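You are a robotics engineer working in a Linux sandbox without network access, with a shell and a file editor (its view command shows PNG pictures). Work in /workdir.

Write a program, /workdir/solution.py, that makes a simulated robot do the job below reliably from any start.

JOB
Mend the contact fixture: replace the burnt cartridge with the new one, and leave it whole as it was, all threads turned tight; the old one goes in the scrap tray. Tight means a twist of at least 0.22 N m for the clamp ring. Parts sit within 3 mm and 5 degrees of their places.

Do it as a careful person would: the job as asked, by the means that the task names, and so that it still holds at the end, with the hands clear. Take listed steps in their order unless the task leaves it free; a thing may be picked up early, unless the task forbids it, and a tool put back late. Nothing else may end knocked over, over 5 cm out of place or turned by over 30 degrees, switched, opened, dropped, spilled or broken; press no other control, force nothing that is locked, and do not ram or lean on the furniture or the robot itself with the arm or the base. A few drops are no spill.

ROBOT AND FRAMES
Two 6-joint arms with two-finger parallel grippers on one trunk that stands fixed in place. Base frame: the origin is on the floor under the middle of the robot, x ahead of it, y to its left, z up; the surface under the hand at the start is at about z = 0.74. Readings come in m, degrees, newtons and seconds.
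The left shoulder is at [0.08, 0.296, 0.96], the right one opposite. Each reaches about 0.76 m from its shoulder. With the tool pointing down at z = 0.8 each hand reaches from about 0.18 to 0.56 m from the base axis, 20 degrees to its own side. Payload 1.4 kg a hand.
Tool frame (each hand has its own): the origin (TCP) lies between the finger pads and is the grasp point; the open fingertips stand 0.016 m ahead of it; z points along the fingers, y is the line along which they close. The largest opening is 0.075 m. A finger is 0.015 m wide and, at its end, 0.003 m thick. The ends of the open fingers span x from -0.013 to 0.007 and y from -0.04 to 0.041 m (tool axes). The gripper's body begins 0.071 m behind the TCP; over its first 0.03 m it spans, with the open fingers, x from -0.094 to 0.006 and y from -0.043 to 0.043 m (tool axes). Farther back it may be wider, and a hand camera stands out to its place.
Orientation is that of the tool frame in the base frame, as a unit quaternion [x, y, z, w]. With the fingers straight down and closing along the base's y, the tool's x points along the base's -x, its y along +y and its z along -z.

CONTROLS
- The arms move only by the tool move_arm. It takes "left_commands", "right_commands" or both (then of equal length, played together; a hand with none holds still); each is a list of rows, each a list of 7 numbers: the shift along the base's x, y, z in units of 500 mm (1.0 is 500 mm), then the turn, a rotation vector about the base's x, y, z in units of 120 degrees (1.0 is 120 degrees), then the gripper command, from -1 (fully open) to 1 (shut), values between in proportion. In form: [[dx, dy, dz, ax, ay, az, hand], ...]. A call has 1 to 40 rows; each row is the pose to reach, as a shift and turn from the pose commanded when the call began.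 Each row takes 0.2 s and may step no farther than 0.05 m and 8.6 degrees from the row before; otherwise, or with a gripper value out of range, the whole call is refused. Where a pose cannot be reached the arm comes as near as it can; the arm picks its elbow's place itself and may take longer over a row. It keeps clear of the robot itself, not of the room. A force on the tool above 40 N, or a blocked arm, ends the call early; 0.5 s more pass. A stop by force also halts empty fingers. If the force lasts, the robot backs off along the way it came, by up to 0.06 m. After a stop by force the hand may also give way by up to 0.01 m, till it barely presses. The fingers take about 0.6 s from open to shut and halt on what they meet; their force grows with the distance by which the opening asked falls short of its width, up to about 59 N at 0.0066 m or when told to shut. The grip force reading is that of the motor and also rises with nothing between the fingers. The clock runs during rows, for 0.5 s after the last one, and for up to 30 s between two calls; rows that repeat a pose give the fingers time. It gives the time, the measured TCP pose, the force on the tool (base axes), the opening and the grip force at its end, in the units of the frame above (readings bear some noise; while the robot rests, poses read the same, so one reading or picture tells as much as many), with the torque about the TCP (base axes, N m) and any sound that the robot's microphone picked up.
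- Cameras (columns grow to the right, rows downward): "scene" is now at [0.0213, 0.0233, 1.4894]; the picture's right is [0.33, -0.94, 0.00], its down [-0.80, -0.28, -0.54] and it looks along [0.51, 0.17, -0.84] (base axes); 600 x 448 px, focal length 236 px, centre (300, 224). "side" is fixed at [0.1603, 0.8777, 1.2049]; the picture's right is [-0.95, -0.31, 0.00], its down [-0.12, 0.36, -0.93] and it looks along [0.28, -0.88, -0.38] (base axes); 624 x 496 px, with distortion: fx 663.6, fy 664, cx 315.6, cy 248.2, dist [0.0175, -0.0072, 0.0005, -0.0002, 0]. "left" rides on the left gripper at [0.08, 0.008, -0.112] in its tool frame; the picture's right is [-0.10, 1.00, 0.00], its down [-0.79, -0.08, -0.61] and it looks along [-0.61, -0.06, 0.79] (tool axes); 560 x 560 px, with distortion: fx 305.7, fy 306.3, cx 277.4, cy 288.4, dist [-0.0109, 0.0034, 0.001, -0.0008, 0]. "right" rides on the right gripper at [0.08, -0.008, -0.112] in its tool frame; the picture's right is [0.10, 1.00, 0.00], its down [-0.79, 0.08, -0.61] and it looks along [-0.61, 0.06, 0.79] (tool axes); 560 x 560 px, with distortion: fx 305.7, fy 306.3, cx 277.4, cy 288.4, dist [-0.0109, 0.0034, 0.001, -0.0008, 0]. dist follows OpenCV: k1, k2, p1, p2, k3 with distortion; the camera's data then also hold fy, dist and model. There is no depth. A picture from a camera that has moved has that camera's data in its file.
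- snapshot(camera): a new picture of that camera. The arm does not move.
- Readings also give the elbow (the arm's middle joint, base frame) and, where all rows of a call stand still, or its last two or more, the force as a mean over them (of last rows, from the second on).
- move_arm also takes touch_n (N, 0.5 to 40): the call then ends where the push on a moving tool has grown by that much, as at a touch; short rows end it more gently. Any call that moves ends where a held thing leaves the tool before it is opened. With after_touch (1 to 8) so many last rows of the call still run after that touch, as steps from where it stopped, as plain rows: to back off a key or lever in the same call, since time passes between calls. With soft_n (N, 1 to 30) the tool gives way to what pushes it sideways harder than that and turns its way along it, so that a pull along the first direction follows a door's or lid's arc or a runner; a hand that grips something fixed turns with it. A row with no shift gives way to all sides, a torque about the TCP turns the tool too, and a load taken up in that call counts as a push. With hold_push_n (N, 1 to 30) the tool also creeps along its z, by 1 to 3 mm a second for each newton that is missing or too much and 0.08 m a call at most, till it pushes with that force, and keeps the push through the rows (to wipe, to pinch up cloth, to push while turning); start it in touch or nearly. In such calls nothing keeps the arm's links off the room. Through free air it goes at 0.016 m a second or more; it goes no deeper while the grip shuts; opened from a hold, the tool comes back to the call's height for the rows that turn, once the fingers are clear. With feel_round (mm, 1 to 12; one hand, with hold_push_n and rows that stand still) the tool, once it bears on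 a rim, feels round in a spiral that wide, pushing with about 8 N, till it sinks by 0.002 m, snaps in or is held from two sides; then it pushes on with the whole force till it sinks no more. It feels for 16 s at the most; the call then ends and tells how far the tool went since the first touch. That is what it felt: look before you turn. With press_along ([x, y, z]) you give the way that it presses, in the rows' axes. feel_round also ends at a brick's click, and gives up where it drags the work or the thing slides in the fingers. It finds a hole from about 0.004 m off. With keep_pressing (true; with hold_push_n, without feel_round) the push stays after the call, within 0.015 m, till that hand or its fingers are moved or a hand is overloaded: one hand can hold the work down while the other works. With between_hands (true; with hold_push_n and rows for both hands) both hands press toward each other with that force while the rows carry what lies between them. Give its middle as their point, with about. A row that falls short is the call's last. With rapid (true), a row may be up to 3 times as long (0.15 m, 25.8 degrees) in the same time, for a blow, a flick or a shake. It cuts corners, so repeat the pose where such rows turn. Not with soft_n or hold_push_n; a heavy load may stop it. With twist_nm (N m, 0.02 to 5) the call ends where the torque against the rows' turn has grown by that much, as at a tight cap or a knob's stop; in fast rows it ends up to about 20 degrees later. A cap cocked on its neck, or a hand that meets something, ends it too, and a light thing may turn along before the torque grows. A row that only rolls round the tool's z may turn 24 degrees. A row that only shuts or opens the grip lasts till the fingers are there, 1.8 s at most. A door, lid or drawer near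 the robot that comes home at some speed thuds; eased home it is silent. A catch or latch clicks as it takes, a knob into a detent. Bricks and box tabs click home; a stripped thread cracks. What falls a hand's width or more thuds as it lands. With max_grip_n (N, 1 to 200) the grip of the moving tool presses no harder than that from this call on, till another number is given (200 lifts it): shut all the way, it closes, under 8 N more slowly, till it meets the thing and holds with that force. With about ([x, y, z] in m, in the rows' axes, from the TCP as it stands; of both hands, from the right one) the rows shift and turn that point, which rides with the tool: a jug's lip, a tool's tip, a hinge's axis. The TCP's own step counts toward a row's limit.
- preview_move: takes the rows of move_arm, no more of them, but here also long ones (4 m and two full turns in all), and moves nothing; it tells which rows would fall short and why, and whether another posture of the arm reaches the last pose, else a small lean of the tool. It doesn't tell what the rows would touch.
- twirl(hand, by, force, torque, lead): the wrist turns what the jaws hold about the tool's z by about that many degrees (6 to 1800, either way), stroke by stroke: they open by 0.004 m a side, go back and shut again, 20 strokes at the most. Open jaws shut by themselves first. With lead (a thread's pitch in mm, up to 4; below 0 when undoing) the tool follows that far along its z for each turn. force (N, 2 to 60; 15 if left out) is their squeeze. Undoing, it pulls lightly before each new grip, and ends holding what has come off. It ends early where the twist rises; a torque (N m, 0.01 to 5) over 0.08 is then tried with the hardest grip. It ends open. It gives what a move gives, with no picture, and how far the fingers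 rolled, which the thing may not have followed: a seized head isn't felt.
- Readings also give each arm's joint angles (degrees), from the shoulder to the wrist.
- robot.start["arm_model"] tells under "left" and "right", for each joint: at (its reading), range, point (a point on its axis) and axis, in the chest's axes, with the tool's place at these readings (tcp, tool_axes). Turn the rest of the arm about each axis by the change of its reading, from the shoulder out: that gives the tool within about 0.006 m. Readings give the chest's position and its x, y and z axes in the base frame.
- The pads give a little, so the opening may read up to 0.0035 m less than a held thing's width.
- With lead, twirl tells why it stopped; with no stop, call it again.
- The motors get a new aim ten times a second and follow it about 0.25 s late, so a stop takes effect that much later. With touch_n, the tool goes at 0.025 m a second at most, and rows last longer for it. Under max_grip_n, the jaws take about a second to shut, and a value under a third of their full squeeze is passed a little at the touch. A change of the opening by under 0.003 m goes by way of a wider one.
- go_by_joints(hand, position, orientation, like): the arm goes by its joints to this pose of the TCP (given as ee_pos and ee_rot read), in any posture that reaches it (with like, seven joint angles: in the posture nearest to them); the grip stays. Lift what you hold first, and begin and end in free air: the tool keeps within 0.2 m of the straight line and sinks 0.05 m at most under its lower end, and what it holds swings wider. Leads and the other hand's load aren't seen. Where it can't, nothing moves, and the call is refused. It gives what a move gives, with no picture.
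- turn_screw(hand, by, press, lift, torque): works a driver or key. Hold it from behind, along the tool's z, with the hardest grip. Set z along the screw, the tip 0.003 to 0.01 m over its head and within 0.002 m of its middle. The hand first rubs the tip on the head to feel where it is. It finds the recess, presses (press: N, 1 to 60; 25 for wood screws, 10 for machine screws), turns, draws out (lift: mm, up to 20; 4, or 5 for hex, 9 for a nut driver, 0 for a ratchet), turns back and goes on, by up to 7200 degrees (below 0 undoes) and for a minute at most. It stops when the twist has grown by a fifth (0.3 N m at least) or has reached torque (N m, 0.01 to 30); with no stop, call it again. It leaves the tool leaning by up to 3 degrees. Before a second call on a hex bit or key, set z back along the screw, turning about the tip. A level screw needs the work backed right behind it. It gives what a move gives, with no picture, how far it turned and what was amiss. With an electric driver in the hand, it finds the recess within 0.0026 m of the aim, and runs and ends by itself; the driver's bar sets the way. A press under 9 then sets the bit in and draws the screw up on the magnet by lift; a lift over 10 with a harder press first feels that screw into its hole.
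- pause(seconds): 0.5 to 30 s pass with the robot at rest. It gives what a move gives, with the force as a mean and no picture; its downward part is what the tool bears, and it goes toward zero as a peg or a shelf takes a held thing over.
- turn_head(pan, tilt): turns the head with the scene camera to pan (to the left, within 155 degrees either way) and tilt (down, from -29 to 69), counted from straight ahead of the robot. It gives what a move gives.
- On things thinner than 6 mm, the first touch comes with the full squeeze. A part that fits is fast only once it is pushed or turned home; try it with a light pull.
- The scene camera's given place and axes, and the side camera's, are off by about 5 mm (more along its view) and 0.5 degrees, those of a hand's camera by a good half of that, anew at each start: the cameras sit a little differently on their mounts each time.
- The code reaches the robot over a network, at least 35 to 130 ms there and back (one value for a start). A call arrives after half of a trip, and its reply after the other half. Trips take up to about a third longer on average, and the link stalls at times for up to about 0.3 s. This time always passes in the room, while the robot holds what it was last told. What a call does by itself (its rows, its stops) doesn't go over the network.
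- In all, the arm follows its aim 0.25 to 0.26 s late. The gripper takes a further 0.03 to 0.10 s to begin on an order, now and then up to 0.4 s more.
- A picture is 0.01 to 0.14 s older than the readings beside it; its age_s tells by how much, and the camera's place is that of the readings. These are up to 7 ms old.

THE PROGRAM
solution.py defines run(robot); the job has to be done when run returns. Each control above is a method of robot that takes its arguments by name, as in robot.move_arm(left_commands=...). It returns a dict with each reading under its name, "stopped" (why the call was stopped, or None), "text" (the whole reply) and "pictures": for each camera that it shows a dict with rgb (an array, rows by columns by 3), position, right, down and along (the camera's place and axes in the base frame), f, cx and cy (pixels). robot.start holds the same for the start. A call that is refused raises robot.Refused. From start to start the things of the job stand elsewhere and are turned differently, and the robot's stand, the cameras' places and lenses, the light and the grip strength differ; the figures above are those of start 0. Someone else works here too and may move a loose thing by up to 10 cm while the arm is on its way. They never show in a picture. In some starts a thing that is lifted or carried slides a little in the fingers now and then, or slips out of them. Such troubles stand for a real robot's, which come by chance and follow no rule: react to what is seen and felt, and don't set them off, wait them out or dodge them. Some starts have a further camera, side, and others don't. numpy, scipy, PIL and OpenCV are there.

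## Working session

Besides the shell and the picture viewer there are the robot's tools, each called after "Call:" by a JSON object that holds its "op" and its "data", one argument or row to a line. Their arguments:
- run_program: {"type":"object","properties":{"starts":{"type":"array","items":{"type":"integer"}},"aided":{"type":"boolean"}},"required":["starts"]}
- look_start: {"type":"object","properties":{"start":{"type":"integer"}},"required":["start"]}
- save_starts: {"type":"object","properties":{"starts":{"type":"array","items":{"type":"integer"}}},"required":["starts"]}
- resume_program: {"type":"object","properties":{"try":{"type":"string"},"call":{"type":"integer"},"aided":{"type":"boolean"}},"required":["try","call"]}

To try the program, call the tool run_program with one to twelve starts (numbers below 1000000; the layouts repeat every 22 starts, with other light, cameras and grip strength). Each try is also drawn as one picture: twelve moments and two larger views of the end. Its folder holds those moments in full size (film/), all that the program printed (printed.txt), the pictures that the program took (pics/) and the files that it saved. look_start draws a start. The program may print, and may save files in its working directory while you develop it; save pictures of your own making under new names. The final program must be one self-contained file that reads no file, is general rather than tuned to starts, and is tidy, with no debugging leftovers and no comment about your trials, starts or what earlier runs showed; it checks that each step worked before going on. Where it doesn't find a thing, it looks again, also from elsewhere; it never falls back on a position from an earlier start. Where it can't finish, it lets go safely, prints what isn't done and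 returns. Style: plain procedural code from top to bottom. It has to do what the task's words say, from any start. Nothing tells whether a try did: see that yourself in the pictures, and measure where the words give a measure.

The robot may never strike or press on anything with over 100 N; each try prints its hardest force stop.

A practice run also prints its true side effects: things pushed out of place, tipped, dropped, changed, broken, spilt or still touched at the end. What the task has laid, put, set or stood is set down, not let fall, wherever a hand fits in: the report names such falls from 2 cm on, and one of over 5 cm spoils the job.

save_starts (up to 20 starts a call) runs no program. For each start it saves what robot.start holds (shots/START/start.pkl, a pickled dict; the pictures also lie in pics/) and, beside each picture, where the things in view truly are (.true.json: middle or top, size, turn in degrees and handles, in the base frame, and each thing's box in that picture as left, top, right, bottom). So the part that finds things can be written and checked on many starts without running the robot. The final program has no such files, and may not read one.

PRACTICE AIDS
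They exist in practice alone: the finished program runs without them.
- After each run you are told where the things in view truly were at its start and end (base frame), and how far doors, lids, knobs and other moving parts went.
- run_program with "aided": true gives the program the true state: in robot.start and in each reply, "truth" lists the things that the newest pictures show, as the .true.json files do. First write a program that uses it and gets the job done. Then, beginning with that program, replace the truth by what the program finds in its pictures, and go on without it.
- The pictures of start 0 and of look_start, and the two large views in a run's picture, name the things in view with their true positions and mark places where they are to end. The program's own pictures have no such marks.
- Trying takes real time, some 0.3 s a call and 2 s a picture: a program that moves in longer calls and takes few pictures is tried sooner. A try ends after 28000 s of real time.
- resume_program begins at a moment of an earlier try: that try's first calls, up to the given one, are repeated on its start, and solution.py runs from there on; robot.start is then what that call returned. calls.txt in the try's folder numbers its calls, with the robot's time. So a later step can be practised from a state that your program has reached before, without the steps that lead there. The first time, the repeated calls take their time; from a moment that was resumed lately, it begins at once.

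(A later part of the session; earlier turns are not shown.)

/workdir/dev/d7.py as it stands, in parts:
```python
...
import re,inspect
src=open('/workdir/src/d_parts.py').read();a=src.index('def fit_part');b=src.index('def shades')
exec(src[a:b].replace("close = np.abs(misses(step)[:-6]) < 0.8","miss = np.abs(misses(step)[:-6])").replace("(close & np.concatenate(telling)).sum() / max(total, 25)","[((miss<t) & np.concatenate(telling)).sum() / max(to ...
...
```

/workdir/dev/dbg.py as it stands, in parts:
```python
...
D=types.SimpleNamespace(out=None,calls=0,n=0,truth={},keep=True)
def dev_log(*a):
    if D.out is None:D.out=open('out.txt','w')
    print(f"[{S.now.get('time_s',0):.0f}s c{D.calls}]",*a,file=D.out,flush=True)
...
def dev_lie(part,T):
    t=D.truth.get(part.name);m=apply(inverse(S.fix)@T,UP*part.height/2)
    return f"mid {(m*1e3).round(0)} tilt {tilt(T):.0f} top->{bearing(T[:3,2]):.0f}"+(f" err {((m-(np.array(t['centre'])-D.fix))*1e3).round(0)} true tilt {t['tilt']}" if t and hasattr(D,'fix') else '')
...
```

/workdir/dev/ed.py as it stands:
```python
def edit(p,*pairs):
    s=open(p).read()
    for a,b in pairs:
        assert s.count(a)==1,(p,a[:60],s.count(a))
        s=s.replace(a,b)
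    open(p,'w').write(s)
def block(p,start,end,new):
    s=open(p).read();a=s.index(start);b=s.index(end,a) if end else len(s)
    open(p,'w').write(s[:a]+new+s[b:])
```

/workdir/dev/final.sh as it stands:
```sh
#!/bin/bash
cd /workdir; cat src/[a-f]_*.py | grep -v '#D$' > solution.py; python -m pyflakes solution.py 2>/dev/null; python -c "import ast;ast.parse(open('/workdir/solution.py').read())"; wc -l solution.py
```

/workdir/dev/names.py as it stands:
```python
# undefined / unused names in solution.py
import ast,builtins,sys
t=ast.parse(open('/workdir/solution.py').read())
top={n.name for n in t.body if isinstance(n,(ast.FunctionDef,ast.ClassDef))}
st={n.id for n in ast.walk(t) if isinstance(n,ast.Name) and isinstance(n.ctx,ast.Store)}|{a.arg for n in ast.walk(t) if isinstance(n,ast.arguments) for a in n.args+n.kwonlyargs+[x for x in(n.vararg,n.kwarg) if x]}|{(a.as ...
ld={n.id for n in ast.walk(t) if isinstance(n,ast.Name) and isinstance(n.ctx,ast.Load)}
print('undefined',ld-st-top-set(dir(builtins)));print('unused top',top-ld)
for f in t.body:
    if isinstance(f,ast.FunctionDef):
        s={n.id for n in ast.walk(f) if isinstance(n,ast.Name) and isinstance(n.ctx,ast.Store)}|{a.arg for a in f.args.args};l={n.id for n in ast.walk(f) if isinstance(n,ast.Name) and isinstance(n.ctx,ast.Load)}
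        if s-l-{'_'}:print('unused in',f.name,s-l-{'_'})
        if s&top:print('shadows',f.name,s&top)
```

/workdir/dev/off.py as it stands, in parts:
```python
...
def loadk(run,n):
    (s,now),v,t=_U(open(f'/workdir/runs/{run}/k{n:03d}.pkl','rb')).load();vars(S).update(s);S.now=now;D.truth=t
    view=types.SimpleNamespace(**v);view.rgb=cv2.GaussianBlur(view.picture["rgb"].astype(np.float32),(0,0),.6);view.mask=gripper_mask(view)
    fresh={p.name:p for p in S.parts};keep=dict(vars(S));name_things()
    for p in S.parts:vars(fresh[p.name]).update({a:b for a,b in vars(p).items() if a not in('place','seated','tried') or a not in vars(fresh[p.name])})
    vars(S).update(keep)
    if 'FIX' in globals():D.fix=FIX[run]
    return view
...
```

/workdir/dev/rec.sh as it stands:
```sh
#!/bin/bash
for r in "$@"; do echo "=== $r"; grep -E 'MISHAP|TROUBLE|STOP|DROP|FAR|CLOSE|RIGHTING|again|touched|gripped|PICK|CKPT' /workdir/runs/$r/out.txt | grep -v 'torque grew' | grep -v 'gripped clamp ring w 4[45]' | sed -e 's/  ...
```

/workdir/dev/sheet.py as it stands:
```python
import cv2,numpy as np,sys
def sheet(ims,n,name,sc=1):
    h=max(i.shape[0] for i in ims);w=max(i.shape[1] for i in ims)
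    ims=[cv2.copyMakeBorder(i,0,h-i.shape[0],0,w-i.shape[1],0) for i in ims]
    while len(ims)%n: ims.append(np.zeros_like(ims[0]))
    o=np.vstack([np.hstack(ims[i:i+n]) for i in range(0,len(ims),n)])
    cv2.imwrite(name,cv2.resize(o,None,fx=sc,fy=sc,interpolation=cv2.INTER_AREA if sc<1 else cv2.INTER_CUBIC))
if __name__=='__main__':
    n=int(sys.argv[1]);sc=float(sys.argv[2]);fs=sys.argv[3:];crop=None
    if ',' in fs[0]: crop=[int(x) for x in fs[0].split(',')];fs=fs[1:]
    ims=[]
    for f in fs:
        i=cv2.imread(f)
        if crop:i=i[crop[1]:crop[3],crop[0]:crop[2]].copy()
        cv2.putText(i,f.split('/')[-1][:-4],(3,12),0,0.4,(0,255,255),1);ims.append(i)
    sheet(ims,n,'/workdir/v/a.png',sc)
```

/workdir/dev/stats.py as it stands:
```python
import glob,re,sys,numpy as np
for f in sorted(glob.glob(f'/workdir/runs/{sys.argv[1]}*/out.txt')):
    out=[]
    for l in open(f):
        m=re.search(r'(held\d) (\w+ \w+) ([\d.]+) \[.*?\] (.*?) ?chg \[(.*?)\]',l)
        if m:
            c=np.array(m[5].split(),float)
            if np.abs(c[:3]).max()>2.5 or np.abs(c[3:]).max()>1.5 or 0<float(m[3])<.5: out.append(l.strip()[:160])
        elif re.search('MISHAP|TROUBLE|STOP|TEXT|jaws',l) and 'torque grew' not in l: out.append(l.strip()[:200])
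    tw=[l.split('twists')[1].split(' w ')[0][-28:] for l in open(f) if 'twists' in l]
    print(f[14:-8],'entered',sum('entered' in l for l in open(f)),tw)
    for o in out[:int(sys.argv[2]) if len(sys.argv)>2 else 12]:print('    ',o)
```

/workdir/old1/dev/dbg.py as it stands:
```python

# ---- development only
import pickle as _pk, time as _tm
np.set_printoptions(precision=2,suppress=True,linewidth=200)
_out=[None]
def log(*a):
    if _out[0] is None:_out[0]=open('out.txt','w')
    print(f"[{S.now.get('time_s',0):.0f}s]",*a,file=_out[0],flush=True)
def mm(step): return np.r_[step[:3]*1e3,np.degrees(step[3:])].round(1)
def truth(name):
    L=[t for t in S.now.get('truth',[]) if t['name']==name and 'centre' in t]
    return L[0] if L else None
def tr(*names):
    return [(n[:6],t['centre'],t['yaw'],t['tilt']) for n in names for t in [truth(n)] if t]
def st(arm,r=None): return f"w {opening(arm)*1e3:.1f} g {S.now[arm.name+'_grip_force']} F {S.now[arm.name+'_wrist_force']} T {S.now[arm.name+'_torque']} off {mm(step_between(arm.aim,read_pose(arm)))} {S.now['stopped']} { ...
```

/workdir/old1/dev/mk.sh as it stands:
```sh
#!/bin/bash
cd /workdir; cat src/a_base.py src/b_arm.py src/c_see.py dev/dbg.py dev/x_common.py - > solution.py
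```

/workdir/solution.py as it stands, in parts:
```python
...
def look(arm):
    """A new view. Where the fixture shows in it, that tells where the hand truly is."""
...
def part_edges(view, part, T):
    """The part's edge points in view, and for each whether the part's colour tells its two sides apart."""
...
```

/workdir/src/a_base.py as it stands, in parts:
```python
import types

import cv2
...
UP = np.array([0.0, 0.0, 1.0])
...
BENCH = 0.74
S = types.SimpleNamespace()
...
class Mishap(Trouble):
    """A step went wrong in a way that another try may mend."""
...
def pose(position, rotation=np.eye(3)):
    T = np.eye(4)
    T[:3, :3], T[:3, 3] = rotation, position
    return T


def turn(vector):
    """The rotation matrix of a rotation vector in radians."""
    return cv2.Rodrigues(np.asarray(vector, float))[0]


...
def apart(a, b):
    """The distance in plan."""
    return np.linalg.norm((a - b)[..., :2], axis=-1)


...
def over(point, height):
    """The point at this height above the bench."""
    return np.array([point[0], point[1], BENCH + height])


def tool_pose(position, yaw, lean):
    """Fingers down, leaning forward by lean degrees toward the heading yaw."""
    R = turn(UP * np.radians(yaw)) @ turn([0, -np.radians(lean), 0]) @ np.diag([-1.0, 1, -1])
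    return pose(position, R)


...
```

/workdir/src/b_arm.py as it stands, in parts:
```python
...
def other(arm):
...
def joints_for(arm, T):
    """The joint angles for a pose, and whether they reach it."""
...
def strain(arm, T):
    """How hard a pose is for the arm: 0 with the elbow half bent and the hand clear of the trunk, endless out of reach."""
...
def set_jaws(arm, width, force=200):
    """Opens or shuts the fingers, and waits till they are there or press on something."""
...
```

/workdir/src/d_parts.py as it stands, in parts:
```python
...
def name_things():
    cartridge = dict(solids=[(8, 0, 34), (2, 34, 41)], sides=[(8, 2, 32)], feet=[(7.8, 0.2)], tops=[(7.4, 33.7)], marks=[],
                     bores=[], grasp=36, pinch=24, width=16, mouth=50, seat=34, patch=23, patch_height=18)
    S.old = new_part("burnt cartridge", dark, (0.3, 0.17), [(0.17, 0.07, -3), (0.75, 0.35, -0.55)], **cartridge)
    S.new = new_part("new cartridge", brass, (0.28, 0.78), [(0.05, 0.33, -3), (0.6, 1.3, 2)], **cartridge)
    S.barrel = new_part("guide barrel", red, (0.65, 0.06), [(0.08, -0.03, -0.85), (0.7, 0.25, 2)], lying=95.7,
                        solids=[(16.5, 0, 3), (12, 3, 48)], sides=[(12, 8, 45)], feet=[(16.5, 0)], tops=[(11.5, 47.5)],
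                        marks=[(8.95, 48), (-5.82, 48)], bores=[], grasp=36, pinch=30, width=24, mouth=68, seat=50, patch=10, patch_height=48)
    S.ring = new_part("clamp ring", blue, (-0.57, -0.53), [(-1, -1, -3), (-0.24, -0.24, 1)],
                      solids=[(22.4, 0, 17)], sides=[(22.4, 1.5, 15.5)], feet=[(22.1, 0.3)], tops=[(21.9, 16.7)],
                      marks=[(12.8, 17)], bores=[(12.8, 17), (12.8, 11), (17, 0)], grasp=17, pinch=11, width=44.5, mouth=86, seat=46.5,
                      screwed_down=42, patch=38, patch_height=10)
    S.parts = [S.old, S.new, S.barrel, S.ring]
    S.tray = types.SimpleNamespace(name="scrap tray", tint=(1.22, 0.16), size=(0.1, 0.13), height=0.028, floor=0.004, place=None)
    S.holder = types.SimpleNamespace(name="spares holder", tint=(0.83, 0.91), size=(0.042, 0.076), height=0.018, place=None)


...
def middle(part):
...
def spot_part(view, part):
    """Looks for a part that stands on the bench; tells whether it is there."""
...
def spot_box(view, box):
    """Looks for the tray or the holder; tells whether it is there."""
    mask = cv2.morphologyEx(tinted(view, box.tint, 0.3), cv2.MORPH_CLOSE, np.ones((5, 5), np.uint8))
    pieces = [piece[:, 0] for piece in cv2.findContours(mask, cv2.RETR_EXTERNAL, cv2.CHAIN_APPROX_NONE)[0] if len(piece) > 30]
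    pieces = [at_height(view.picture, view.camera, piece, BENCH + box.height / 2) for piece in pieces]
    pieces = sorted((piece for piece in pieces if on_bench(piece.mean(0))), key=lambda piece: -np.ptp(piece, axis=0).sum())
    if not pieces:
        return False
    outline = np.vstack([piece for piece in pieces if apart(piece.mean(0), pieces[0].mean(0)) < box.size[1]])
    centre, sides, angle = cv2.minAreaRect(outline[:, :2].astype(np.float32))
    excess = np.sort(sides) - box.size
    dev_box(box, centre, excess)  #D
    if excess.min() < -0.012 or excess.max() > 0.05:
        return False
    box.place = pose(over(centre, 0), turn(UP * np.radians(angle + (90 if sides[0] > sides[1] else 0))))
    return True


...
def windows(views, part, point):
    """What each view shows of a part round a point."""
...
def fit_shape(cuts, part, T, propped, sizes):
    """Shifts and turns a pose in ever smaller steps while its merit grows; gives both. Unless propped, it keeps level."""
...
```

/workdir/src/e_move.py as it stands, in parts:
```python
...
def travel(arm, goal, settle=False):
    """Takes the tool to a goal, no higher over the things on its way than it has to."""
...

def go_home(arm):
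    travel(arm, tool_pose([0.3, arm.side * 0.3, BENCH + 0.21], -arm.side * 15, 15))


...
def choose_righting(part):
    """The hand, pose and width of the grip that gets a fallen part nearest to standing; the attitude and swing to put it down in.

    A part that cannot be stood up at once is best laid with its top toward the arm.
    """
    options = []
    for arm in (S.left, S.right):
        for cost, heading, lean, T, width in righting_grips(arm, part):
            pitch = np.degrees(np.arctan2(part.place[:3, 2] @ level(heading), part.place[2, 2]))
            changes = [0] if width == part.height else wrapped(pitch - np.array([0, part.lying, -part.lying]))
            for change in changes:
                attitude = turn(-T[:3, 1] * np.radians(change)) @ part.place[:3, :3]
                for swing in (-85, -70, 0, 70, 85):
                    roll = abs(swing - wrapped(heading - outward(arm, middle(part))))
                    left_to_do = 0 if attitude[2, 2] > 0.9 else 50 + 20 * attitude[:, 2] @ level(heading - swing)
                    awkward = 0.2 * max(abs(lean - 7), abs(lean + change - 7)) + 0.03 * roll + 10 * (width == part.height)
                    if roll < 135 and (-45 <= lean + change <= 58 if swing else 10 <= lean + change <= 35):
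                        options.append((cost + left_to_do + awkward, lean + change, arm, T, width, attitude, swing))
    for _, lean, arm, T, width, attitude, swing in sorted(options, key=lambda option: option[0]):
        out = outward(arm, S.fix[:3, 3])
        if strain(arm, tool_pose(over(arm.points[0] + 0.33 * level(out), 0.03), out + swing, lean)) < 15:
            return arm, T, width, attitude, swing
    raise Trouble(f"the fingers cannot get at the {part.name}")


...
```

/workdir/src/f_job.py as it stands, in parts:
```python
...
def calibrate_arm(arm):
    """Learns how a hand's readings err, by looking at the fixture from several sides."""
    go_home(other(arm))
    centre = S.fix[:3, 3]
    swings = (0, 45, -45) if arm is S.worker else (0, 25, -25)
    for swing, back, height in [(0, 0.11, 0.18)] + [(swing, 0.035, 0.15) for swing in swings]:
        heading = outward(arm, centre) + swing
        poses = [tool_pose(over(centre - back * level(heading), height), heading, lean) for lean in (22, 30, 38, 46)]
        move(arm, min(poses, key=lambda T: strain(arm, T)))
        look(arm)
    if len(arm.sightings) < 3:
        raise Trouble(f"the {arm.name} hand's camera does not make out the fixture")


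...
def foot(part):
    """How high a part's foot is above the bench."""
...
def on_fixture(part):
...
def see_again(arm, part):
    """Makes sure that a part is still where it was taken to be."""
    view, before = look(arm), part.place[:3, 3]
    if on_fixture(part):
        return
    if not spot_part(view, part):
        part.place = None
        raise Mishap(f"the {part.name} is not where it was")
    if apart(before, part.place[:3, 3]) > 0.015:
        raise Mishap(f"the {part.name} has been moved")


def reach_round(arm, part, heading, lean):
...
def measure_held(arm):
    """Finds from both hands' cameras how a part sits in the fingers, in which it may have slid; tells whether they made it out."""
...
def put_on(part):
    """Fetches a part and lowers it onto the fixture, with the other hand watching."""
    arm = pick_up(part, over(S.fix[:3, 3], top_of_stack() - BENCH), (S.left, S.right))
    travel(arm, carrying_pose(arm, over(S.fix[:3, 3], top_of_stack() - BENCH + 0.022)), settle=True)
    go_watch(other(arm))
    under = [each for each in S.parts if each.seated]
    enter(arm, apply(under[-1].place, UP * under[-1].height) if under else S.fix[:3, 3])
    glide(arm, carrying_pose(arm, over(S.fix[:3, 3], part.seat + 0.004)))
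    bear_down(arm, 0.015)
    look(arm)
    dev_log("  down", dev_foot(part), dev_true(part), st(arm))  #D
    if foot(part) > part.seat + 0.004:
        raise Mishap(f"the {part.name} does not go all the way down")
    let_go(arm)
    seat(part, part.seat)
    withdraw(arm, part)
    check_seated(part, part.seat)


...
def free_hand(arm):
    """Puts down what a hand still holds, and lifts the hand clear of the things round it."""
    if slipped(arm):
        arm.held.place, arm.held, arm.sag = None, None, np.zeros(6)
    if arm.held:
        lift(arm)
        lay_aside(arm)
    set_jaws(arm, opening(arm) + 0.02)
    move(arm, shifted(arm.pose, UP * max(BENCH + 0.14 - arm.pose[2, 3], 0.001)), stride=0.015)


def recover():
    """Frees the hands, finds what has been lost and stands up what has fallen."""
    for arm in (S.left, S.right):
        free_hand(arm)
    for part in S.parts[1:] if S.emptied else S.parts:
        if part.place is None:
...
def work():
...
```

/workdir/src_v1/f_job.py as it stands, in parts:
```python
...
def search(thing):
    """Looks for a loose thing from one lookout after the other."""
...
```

```bash
cd /workdir; H=40 W=150 dev/rec.sh 025_start413 025_start415 | grep -vE 'CKPT|FAR'; grep -B14 'does not go all' runs/025_start413/out.txt | cut -c1-190;  grep -B14 'does not go all' runs/025_start415/out.txt | cut -c1-190
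```

```text
=== 025_start413
[408s c247] DROP ('clamp ring', 2) [-102.9 44.8 17.6] 15
[413s c248] MISHAP the clamp ring slipped out of the fingers
[456s c277] CLOSE clamp ring 0.86 mid [-104. 45. 8.] tilt 0 top->0 err [-0. -0. -1.] true tilt 0
[456s c277] PICK clamp ring left 20 22
[493s c300] MISHAP the clamp ring does not go all the way down
[522s c324] PICK clamp ring left -20 22
[605s c373] gripped clamp ring w 43.8 g 42.5
[645s c388] gripped clamp ring w 43.8 g 43.7
[684s c403] gripped clamp ring w 43.8 g 42.2
=== 025_start415
[302s c180] DROP ('new cartridge', 1) [ 78.1 101.7 12. ] 17
[307s c181] MISHAP the new cartridge slipped out of the fingers
[353s c210] CLOSE new cartridge 0.82 mid [58. 74. 8.] tilt 90 top->-47 err [ 0. -1. 0.] true tilt 90
[353s c210] RIGHTING new cartridge right swing 13 lean 28 z 17 0.041 90 -85
[361s c214] again 0.82 [ 0.6 0.5 0. -0. -0. -2.3] mid [58. 74. 8.] tilt 90 top->-49 err [ 0. -1. 0.] true tilt 90
[371s c222] touched [ 1.9 1.5 2.2 0.2 -0.4 -0. ] w 54.4 g 0.0
[374s c224] gripped new cartridge w 39.7 g 41.4
[404s c242] CLOSE new cartridge 0.87 mid [-101. 157. 8.] tilt 90 top->-128 err [-0. 0. -0.] true tilt 90
[404s c242] RIGHTING new cartridge left swing 91 lean 46 z 16 0.016 0 85
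[413s c246] again 0.83 [-2. 1. 0. 0. 0. 0.] mid [-104. 158. 8.] tilt 90 top->-128 err [-3. 1. -0.] true tilt 90
[423s c253] touched [ 0.2 -0.5 -0.4 -0.1 -0.3 -0.3] w 30.1 g 0.0
[426s c255] gripped new cartridge w 14.4 g 43.9
[450s c271] CLOSE new cartridge 0.86 mid [-112. 220. 8.] tilt 90 top->66 err [0. 0. 0.] true tilt 90
[450s c271] RIGHTING new cartridge left swing -85 lean 10 z 16 0.016 90 0
[458s c275] again 0.83 [-1. 1. 0. 0. 0. 0.] mid [-113. 221. 8.] tilt 90 top->66 err [-1. 1. 0.] true tilt 90
[468s c282] touched [ 1.1 -0.8 1.5 -0.3 0.3 0.1] w 29.4 g 0.4
[471s c284] gripped new cartridge w 14.7 g 42.5
[496s c304] CLOSE new cartridge 0.88 mid [-103. 154. 8.] tilt 90 top->142 err [-1. -0. -0.] true tilt 90
[496s c304] RIGHTING new cartridge left swing -0 lean 46 z 16 0.016 0 70
[503s c308] again 0.81 [0. 0. 0. 0. 0. 0.] mid [-103. 154. 8.] tilt 90 top->142 err [-1. -0. -0.] true tilt 90
[514s c316] touched [ 0.3 0.6 0.9 0.1 -0. 0.3] w 29.4 g 0.1
[517s c318] gripped new cartridge w 14.4 g 43.7
[547s c339] CLOSE new cartridge 0.81 mid [-118. 259. 20.] tilt 0 top->0 err [1. 1. 0.] true tilt 0
[547s c339] PICK new cartridge right 0 27
[563s c347] gripped new cartridge w 14.7 g 42.5
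[595s c365] MISHAP the new cartridge does not go all the way down
[621s c386] PICK new cartridge right 0 22
[634s c394] gripped new cartridge w 14.7 g 41.3
[669s c418] PICK guide barrel right 0 22
[683s c426] gripped guide barrel w 23.4 g 39.5
[717s c450] PICK clamp ring right 0 22
[480s c289] look left k66 157 1.0 [-2.1 -0.1 -0.1  0.1  0.1  0.3]
[480s c290] look right k67 142 0.97 [ 0.5  0.4 -0.1  0.   0.1  0. ]
[480s c290]    held2 clamp ring 0.85 [ -2.2  -0.5 117.8] err [-0.2  0.6  0.3] tilt 0.4/0 chg [ 0.8 -0.8 -0.6 -0.5 -0.2  0. ]
[480s c290]   shares 0.85 0.85
[485s c292] look left k68 151 0.96 [ 0.4  0.7  0.6  0.  -0.   0.1]
[485s c292]    line [ 0.3  0.6 -0.   0.1 -0.1 -0. ] w 43.6 g 41.6 F [0.2, -1.1, 0.3] T [0.02, 0.05, 0.04] off [-0.6 -0.3 -1.   0.1 -0.1 -0.3]
[487s c293]   entered? [ 1.   1.  81.1] w 43.6 g 41.9 F [-1.3, 0.8, 0.6] T [0.01, 0.02, 0.01] off [-0.1  0.4  4.5  0.1 -0.2 -0.1]
[488s c294]    glide [-0.   0.2  4.8  0.  -0.   0. ] w 43.6 g 41.6 F [-0.5, 0.2, 0.1] T [0.06, 0.03, 0.02] off [-0.9 -0.1  4.3  0.1 -0.1 -0.1]
[489s c295]    glide [ 0.4  0.3  1.7  0.1  0.2 -0.1] w 43.6 g 41.7 F [-0.1, 0.1, 0.4] T [0.01, 0.03, 0.01] off [-0.5  0.1  4.1  0.1  0.  -0.2]
[490s c296]    glide [ 0.3  0.3 -0.1  0.1  0.1 -0. ] w 43.6 g 41.3 F [0.2, -0.5, -0.2] T [-0.01, 0.02, 0.0] off [-0.4  0.3  3.4  0.2  0.1 -0.2]
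[491s c297]    glide [ 0.1  0.3 -0.9 -0.2 -0.2 -0. ] w 43.6 g 41.6 F [1.3, -0.5, 0.1] T [0.02, 0.02, -0.03] off [-0.4  0.5  2.5 -0.1 -0.1 -0.2]
[492s c298]    glide [-1.1 -0.4  1.7 -0.2 -0.1 -0.1] w 43.6 g 41.9 F [1.3, -1.9, 0.7] T [-0.02, 0.21, 0.01] off [-1.5 -0.   4.5 -0.1 -0.1 -0.3]
[493s c300] look left k69 132 0.87 [0.3 0.3 0.1 0.1 0.1 0.1]
[493s c300]   down [-0.2  0.5 52.1] clamp foot [ 0.   0.  46.5] tilt 0 yaw 70.0 w 43.6 g 41.6 F [-1.4, 1.2, 3.9] T [-0.03, 0.18, 0.03] off [-0.9  0.6  8.3 -0.2 -0.2 -0.3]
[493s c300] MISHAP the clamp ring does not go all the way down
[576s c352] look left k73 145 0.99 [-0.9 -0.8 -2.9  0.   0.2  0. ]
[576s c352]    held2 new cartridge 0.8 [-4.5 -6.1 72.6] err [ 0.7 -0.2  0.1] tilt 0.1/1 chg [-4.5 -2.3  5.7  0.5 -0.7  0. ]
[576s c352]   shares 0.8 0.88
[580s c354] look right k74 155 0.99 [ 0.1  0.9 -0.5 -0.   0.3  0.1]
[580s c354]    line [-0.9  0.7 -1.8  0.   0.3  0.2] w 14.7 g 42.6 F [0.9, -0.7, 0.3] T [0.0, 0.03, 0.02] off [-1.8 -0.5 -1.4 -0.1  0.3  0.1]
[583s c356] look right k75 155 0.99 [ 0.4 -0.9  0.2 -0.  -0.  -0.1]
[583s c356]    line [-0.9 -1.  -2.3 -0.   0.2 -0.2] w 14.7 g 42.9 F [1.1, 0.6, -0.5] T [0.01, 0.0, 0.05] off [-2.5 -0.3 -3.2 -0.2  0.5 -0. ]
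[587s c358] look right k76 155 0.99 [-0.3  0.7 -0.3 -0.   0.   0. ]
[587s c358]    line [-0.2  0.2 -0.2  0.2  0.1 -0.1] w 14.7 g 42.1 F [0.9, 0.4, -0.2] T [0.01, 0.01, 0.0] off [-1.6 -0.5 -1.8 -0.1  0.5 -0.1]
[589s c359]   entered? [ 1.6  0.9 47.1] w 14.7 g 42.3 F [1.5, -0.9, 1.7] T [-0.01, 0.02, 0.01] off [ 0.6  0.9  5.1  0.2  0.1 -0.1]
[591s c360]   shaken [ 1.   1.  41.3] w 14.7 g 42.2 F [-3.0, -1.3, -0.1] T [0.02, -0.01, 0.01] off [ 0.   1.1 -0.7  0.   0.1  0. ]
[592s c361]    glide [ 0.9  0.6  3.4  0.2 -0.4  0. ] w 14.7 g 42.1 F [0.6, -0.5, -0.8] T [0.0, 0.0, -0.03] off [-0.4  0.5  1.4  0.   0.1  0. ]
[595s c365] look right k77 151 0.97 [ 0.1 -0.4  0.9 -0.   0.1 -0. ]
[595s c365]   down [ 1.4  0.2 40. ] new c foot [ 0.   0.  40.5] tilt 1 yaw -86.0 w 14.7 g 42.6 F [-3.1, -1.1, 5.8] T [0.07, 0.06, 0.02] off [-0.3  0.3 11.2  0.2 -0.1  0. ]
[595s c365] MISHAP the new cartridge does not go all the way down
```

```bash
cd /workdir; grep -E 'scrap tray' runs/025_start415/out.txt | awk '{print $1,$2,$5,$6}' | uniq -f2 | cut -c1-60 | tr '\n' ';' | cut -c1-1500; echo; python - <<'E'
exec(open('/workdir/dev/off.py').read())
import glob,os
last=None
for n in range(1,len(glob.glob('/workdir/runs/025_start415/k*.pkl'))+1):
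    try:
        loadk('025_start415',n)
    except Exception as e: print(n,e);break
    t=D.truth.get('scrap tray')
    if t and t['centre']!=last:print(n,S.now['time_s'],t['centre']);last=t['centre']
E
python dev/stats.py 025 | cut -c1-200 | head -40
```

```text
[12s c11] [0.495 0.094];[12s c12] [0.495 0.105];[201s c105] [0.498 0.09;[207s c107] [0.462 0.12;[234s c132] [0.498 0.091];[238s c134] [0.537 0.101];[274s c158] [0.5 0.093];[285s c169] [0.5 0.092];[329s c201] [0.496 0.095];[376s c226] [0.497 0.091];[382s c228] [0.509 0.107];[428s c257] [0.51 0.077];[433s c259] [0.484 0.057];[473s c286] [0.506 0.098];[477s c288] [0.508 0.091];[518s c320] [0.506 0.099];[525s c322] [0.495 0.084];[526s c324] [0.482 0.077];[601s c371] [0.506 0.065];[605s c373] [0.537 0.086];

1 12.5 [0.49, 0.1, 0.754]
55 447.3 [0.498, 0.09, 0.754]
025_start400 entered 3 [', 0.32, 0.38, 0.43, 0.58] 26']
     [360s c222] TEXT heard: thud
     [360s c222] MISHAP the guide barrel slipped out of the fingers
025_start405 entered 3 [', 0.33, 0.41, 0.46, 0.47] 27']
     [274s c158] MISHAP the burnt cartridge slipped out of the fingers
025_start406 entered 3 ['5, 0.14, 0.3, 0.56, 0.53] 11']
     [227s c129] STOP right stopped in row 12 (right hand): the held thing left the tool; the commanded pose is now the measured one w 0.0 g 43.7 F [-0.3, 0.1, -0.4] T [0.0, -0.04, 0.01] off [0. 0. 0.
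     [227s c129] MISHAP the guide barrel slipped out of the fingers
     [375s c219] MISHAP the guide barrel slipped out of the fingers
     [441s c261] MISHAP the fingers missed the guide barrel
     [500s c293] TEXT right hand out of reach, approached as far as the arm can: row 29 (row 29: joint 6 at its end (1 is at the shoulder); short by 0.001 m and 3.0 degrees)
     [500s c293] MISHAP the right arm fell short of a pose
     [634s c380]    held2 guide barrel 0.98 [-6.9 -1.1 91.9] err [ 0.5 -0.3 -0.1] tilt 0.9/1 chg [-3.4 -1.7  1.5 -0.3  0.   0. ]
025_start408 entered 3 ['5, 0.28, 0.36, 0.4, 0.52] 11']
     [230s c131] MISHAP the guide barrel slipped out of the fingers
     [498s c302]    held2 new cartridge 0.88 [-4.3 -2.  75.9] err [-0.1 -0.1  0.4] tilt 0.5/1 chg [-1.9 -1.6  2.8  0.3  0.1 -0. ]
025_start411 entered 3 [', 0.38, 0.36, 0.47, 0.57] 24']
     [274s c157] MISHAP the burnt cartridge slipped out of the fingers
025_start412 entered 1 []
     [320s c184]    held2 new cartridge 0.91 [-5.1 -3.8 68.7] err [-0.  -0.9  0.2] tilt 0.3/1 chg [-3.  -1.4  2.4  0.5 -0.3 -0. ]
     [364s c211] MISHAP the guide barrel slipped out of the fingers
     [433s c255] STOP right stopped in row 4 (right hand): the held thing left the tool; the commanded pose is now the measured one w 0.0 g 38.9 F [0.7, -0.1, -0.2] T [0.01, 0.01, 0.01] off [0. 0. 0. 
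     [433s c255] MISHAP the guide barrel slipped out of the fingers
     [506s c301] STOP right stopped in row 10 (right hand): the held thing left the tool; the commanded pose is now the measured one w 0.0 g 18.5 F [1.7, 2.1, 0.3] T [-0.01, 0.05, -0.01] off [0. 0. 0.
     [506s c301] MISHAP the guide barrel slipped out of the fingers
     [623s c370] MISHAP the guide barrel is not where it was
     [627s c374] TEXT right hand out of reach, approached as far as the arm can: row 3 (row 3: the arm would meet the other arm; short by 0.013 m and 0.0 degrees)
     [627s c374] MISHAP the right arm fell short of a pose
     [631s c378] TEXT right hand out of reach, approached as far as the arm can: row 1 (row 1: the arm would meet the other arm; short by 0.007 m and 0.0 degrees)
     [631s c378] MISHAP the right arm fell short of a pose
     [635s c382] TEXT right hand out of reach, approached as far as the arm can: row 1 (row 1: the arm would meet the other arm; short by 0.008 m and 0.0 degrees)
025_start413 entered 4 [', 0.31, 0.41, 0.39, 0.52] 34']
     [413s c248] TEXT heard: thud
     [413s c248] MISHAP the clamp ring slipped out of the fingers
     [493s c300] MISHAP the clamp ring does not go all the way down
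025_start414 entered 3 [', 0.28, 0.33, 0.49, 0.47] 23']
     [249s c135] TEXT heard: thud
     [249s c135] MISHAP the guide barrel slipped out of the fingers
025_start415 entered 4 [', 0.26, 0.44, 0.38, 0.56] 21']
     [307s c181] MISHAP the new cartridge slipped out of the fingers
```

```bash
cd /workdir; awk '/^\[42[0-9]s|^\[4[34][0-9]s/' runs/025_start415/out.txt | grep -vE 'spot ' | cut -c1-190; python - <<'E'
import re,glob,numpy as np
for name in ('scrap tray','spares holder'):
    R=[]
    for f in glob.glob('/workdir/runs/02[035]_*/out.txt'):
        for l in open(f):
            m=re.search(name+r' \[(.*?)\] excess \[(.*?)\] err \[(.*?)\]',l)
            if m:
                ex=np.array(m[2].split(),float);er=np.array(m[3].split(),float)
                if ex.min()>-0.012 and ex.max()<0.05:R.append((*ex*1e3,np.linalg.norm(er)))
    R=np.array(R);print(name,len(R))
    for lo,hi in ((-12,5),(5,10),(10,15),(15,20),(20,25),(25,30),(30,40),(40,50)):
        s=R[(R[:,:2].max(1)>=lo)&(R[:,:2].max(1)<hi)]
        if len(s):print(lo,hi,len(s),np.percentile(s[:,2],[50,90,100]).round(0))
E
```

```text
[420s c250]    glide [ 0.8 -0.9  0.9  0.1 -0.2 -0.1] w 30.1 g 0.1 F [-1.4, 0.4, -0.3] T [0.01, -0.02, 0.0] off [ 2.8 -2.8  9.4  0.3 -0.7 -0.1]
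[421s c251]    glide [ 0.3 -0.5  0.9  0.3 -0.3 -0.1] w 30.1 g 0.1 F [-0.3, -0.6, -0.3] T [0.04, 0.03, 0.04] off [ 2.7 -3.   9.9  0.5 -0.8 -0.1]
[422s c252]    glide [ 0.1 -0.3  0.1 -0.  -0.2 -0.2] w 30.1 g 0.0 F [0.2, 0.2, 0.7] T [0.07, 0.01, 0.04] off [ 2.7 -3.1  9.6  0.4 -0.8 -0.2]
[423s c253]    touched [ 0.2 -0.5 -0.4 -0.1 -0.3 -0.3] w 30.1 g 0.0 F [-1.1, 0.0, 2.9] T [-0.01, 0.04, -0.01] off [ 2.8 -3.2 13.1  0.3 -0.9 -0.4]
[426s c255] gripped new cartridge w 14.4 g 43.9 F [-0.8, 1.1, -0.3] T [-0.02, 0.02, -0.02] off [ 0.5 -0.9  4.3  0.5 -0.2  0.1]
[428s c257] look right k52 121 0.95 [-0.9  1.7  3.   0.4 -0.2  0.1]
[428s c257]    scrap tray [0.51  0.077] excess [-0.01   0.016] err [ 20.4 -20. ]
[428s c257]    spares holder [ 0.476 -0.285] excess [-0.001 -0.008] err [-1.4 -2.7]
[428s c257] SPOT [0.354 0.098 0.74 ]
[433s c259] look left k53 86 1.0 [ 2.3 -1.6  0.4 -0.  -0.5 -0.4]
[433s c259]    scrap tray [0.484 0.057] excess [-0.042 -0.043] err [ -5.1 -40.7]
[433s c259] SPOT [0.354 0.098 0.74 ]
[435s c261] look left k54 39 1.0 [ 0.3  0.   0.7 -0.  -0.   0. ]
[437s c263]    down [ 2.5 -1.2 17.1  0.4 -0.6 -0. ] w 14.4 g 43.1 F [-2.4, 0.9, 6.0] T [0.41, -0.47, 0.13] off [ 2.7 -1.8 17.7  0.7 -0.7 -0. ]
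[447s c269] look left k55 117 0.91 [-2.4  3.1 -0.2 -0.2  0.4  0.1]
scrap tray 300
-12 5 1 [23. 23. 23.]
5 10 14 [5. 6. 9.]
10 15 175 [ 6.  9. 11.]
15 20 71 [ 8. 12. 29.]
20 25 13 [17. 20. 31.]
25 30 13 [18. 21. 23.]
30 40 5 [20. 22. 23.]
40 50 8 [30. 35. 45.]
spares holder 186
-12 5 133 [ 3.  4. 22.]
5 10 12 [ 2. 13. 17.]
10 15 14 [ 5.  7. 12.]
15 20 21 [5. 6. 8.]
20 25 1 [2. 2. 2.]
25 30 4 [ 9. 12. 14.]
30 40 1 [5. 5. 5.]
```

```bash
cd /workdir; python - <<'E'
exec(open('dev/ed.py').read())
edit('src/e_move.py',('''def go_home(arm):
    travel(arm, tool_pose([0.3, arm.side * 0.3, BENCH + 0.21], -arm.side * 15, 15))
''','''def make_way(arm, point):
    """Takes a hand to its own side, well away from a point at which the other one works."""
    aside = np.clip(arm.side * point[1] + 0.25, 0.3, 0.5)
    travel(arm, tool_pose([0.3, arm.side * aside, BENCH + 0.21], -arm.side * 15, 15))
'''))
edit('src/d_parts.py',('''    box.place = pose(over(centre, 0), turn(UP * np.radians(angle + (90 if sides[0] > sides[1] else 0))))
    return True
''','''    doubt = excess.max() + 2 * max(-excess.min(), 0)
    if box.place is None or doubt < 0.02 or apart(over(centre, 0), box.place[:3, 3]) > doubt:
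        box.place = pose(over(centre, 0), turn(UP * np.radians(angle + (90 if sides[0] > sides[1] else 0))))
    return True
'''))
edit('src/f_job.py',
('''    go_home(other(arm))
    centre = S.fix[:3, 3]
''','''    centre = S.fix[:3, 3]
    make_way(other(arm), centre)
'''),
('''    go_home(other(arm))
    set_jaws(arm, part.width + 0.028)
''','''    make_way(other(arm), middle(part))
    set_jaws(arm, part.width + 0.028)
'''),
('''    go_home(other(arm))
    along = ''','''    make_way(other(arm), point)
    along = '''),
('''    go_home(other(arm))
    set_jaws(arm, width + 0.014)
''','''    make_way(other(arm), middle(part))
    set_jaws(arm, width + 0.014)
'''),
('''    if not spot_part(view, part):
        part.place = None
        raise Mishap(f"the {part.name} is not where it was")
''','''    if not spot_part(view, part):
        score, fit = fit_shape(windows([view], part, middle(part)), part, part.place, False, (0.002, 0.001))
        dev_log("  silhouette", round(score, 2), dev_lie(part, fit))  #D
        part.place = pose(fit[:3, 3]) if score > 0.5 else None
    if part.place is None:
        raise Mishap(f"the {part.name} is not where it was")
'''),
('''    if foot(part) > part.seat + 0.004:
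        raise Mishap''','''    if foot(part) > part.seat + 0.004:
        measure_held(arm)
    if foot(part) > part.seat + 0.004:
        raise Mishap'''),
('''    """Puts down what a hand still holds, and lifts the hand clear of the things round it."""''','''    """Puts down what a hand still holds, and takes the hand away from the work."""'''),
('''max(BENCH + 0.14 - arm.pose[2, 3], 0.001)), stride=0.015)
''','''max(BENCH + 0.14 - arm.pose[2, 3], 0.001)), stride=0.015)
    make_way(arm, other(arm).pose[:3, 3])


def hands_in_turn():
    """The order in which the hands get clear: an empty one before a full one, a higher one before a lower one."""
    return sorted((S.left, S.right), key=lambda arm: (arm.held is not None, -arm.pose[2, 3]))
'''),
('''    for arm in (S.left, S.right):
        free_hand(arm)
    for part in S.parts[1:]''','''    for arm in hands_in_turn():
        free_hand(arm)
    for part in S.parts[1:]'''),
('''    for arm in (S.left, S.right):
        try:
            free_hand(arm)
            go_home(arm)
''','''    for arm in hands_in_turn():
        try:
            free_hand(arm)
'''))
E
grep -n go_home src/*; dev/mk.sh </dev/null; python - <<'E'
exec(open('/workdir/dev/off.py').read())
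loadk('025_start412',20)
for arm in (S.left,S.right):
    for y in (.3,.35,.4,.45,.5):
        T=tool_pose([0.3, arm.side*y, BENCH + 0.21], -arm.side * 15, 15);print(arm.name,y,round(strain(arm,T),1),np.degrees(joints_for(arm,T)[0]).round(0))
for n in (87,88):
    v=loadk('025_start412',n);p=S.barrel
    s,f=fit_shape(windows([v],p,middle(p)),p,pose(over(p.place[:3,3],0)),False,(.002,.001));print(n,s,dev_lie(p,f))
E
```

```text
left 0.3 0 [ -0. -11. 120.  56.  86. -15.]
left 0.35 0 [-12.  -9. 119.  57.  83. -26.]
left 0.4 0 [-23.  -6. 116.  58.  81. -37.]
left 0.45 0 [-32.  -0. 111.  59.  79. -46.]
left 0.5 0 [-40.   7. 103.  61.  78. -54.]
right 0.3 0 [ -0. -11. 121.  56.  86. -15.]
right 0.35 0 [-12. -10. 119.  57.  83. -26.]
right 0.4 0 [-23.  -6. 116.  58.  81. -37.]
right 0.45 0 [-32.  -0. 111.  59.  79. -46.]
right 0.5 0 [-40.   6. 103.  61.  78. -54.]
87 0.2812611540749554 mid [-110.  271.   24.] tilt 0 top->0
88 0.18187365398420674 mid [-106.  274.   24.] tilt 0 top->0
```

```bash
cd /workdir; python - <<'E'
exec(open('dev/ed.py').read())
block('src/f_job.py','def see_again','def reach_round','''def see_again(arm, part):
    """Makes sure that a part is still where it was taken to be, if enough of it is in view."""
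    view, before = look(arm), part.place[:3, 3]
    if on_fixture(part) or part_edges(view, part, part.place)[1].sum() < 10:
        return
    if not spot_part(view, part):
        part.place = None
        raise Mishap(f"the {part.name} is not where it was")
    if apart(before, part.place[:3, 3]) > 0.015:
        raise Mishap(f"the {part.name} has been moved")


''')
E
dev/mk.sh </dev/null; python - <<'E'
exec(open('/workdir/dev/off.py').read())
for n in (87,88):
    v=loadk('025_start412',n);p=S.barrel
    print(n,part_edges(v,p,p.place)[1].sum())
E
dev/final.sh; python dev/names.py; cp solution.py old1/final_026.py; grep -nE 'dev_|ckpt|D\.|open\(|#' solution.py | grep -v '^[0-9]*:# ---' | head; awk 'length>140' solution.py | wc -l
```

```text
87 50
88 0
1615 solution.py
undefined set()
unused top {'run'}
1
```

```bash
cd /workdir; awk 'length>135{print FILENAME": "FNR": "length}' src/*; python - <<'E'
exec(open('dev/ed.py').read())
edit('src/a_base.py',('import types\n','''"""Mends the contact fixture: takes it apart, swaps the burnt cartridge for the new one and screws it together again.

The hands' cameras find the things. The fixture's outline in their pictures tells where each hand truly is.
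Lengths are in metres, poses are 4 x 4 matrices in the base frame, and S holds what is known of the scene.
"""
import types
'''))
edit('src/d_parts.py',('''marks=[(8.95, 48), (-5.82, 48)], bores=[], grasp=36, pinch=30, width=24, mouth=68, seat=50, patch=10, patch_height=48)''',
'''marks=[(8.95, 48), (-5.82, 48)], bores=[], grasp=36, pinch=30, width=24, mouth=68, seat=50,
                        patch=10, patch_height=48)'''))
E
dev/final.sh; python dev/names.py; cp solution.py old1/final_026.py; awk 'length>135{print FNR": "$0}' solution.py; grep -niE 'trial|start [0-9]|earlier|debug|todo' solution.py
```

```text
src/c_see.py: 82: 140
src/d_parts.py: 44: 142
1621 solution.py
undefined set()
unused top {'run'}
403:     root = [(0.0076, 0, -0.01), (0.0076, 0.005, -0.01), (0.0076, 0.027, -0.062), (0.0076, 0, -0.07), (-0.093, 0, -0.06), (-0.02, 0, -0.005)]
```

```bash
cd /workdir; python - <<'E'
exec(open('dev/ed.py').read())
edit('src/c_see.py',('''(0.0076, 0, -0.07), (-0.093, 0, -0.06), (-0.02, 0, -0.005)]''','''(0.0076, 0, -0.07),
            (-0.093, 0, -0.06), (-0.02, 0, -0.005)]'''))
E
dev/final.sh; python dev/names.py; cp solution.py old1/final_026.py; md5sum solution.py
```

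```text
1622 solution.py
undefined set()
unused top {'run'}
90bb26b32d31ce098e1c26bbddde100b  solution.py
```

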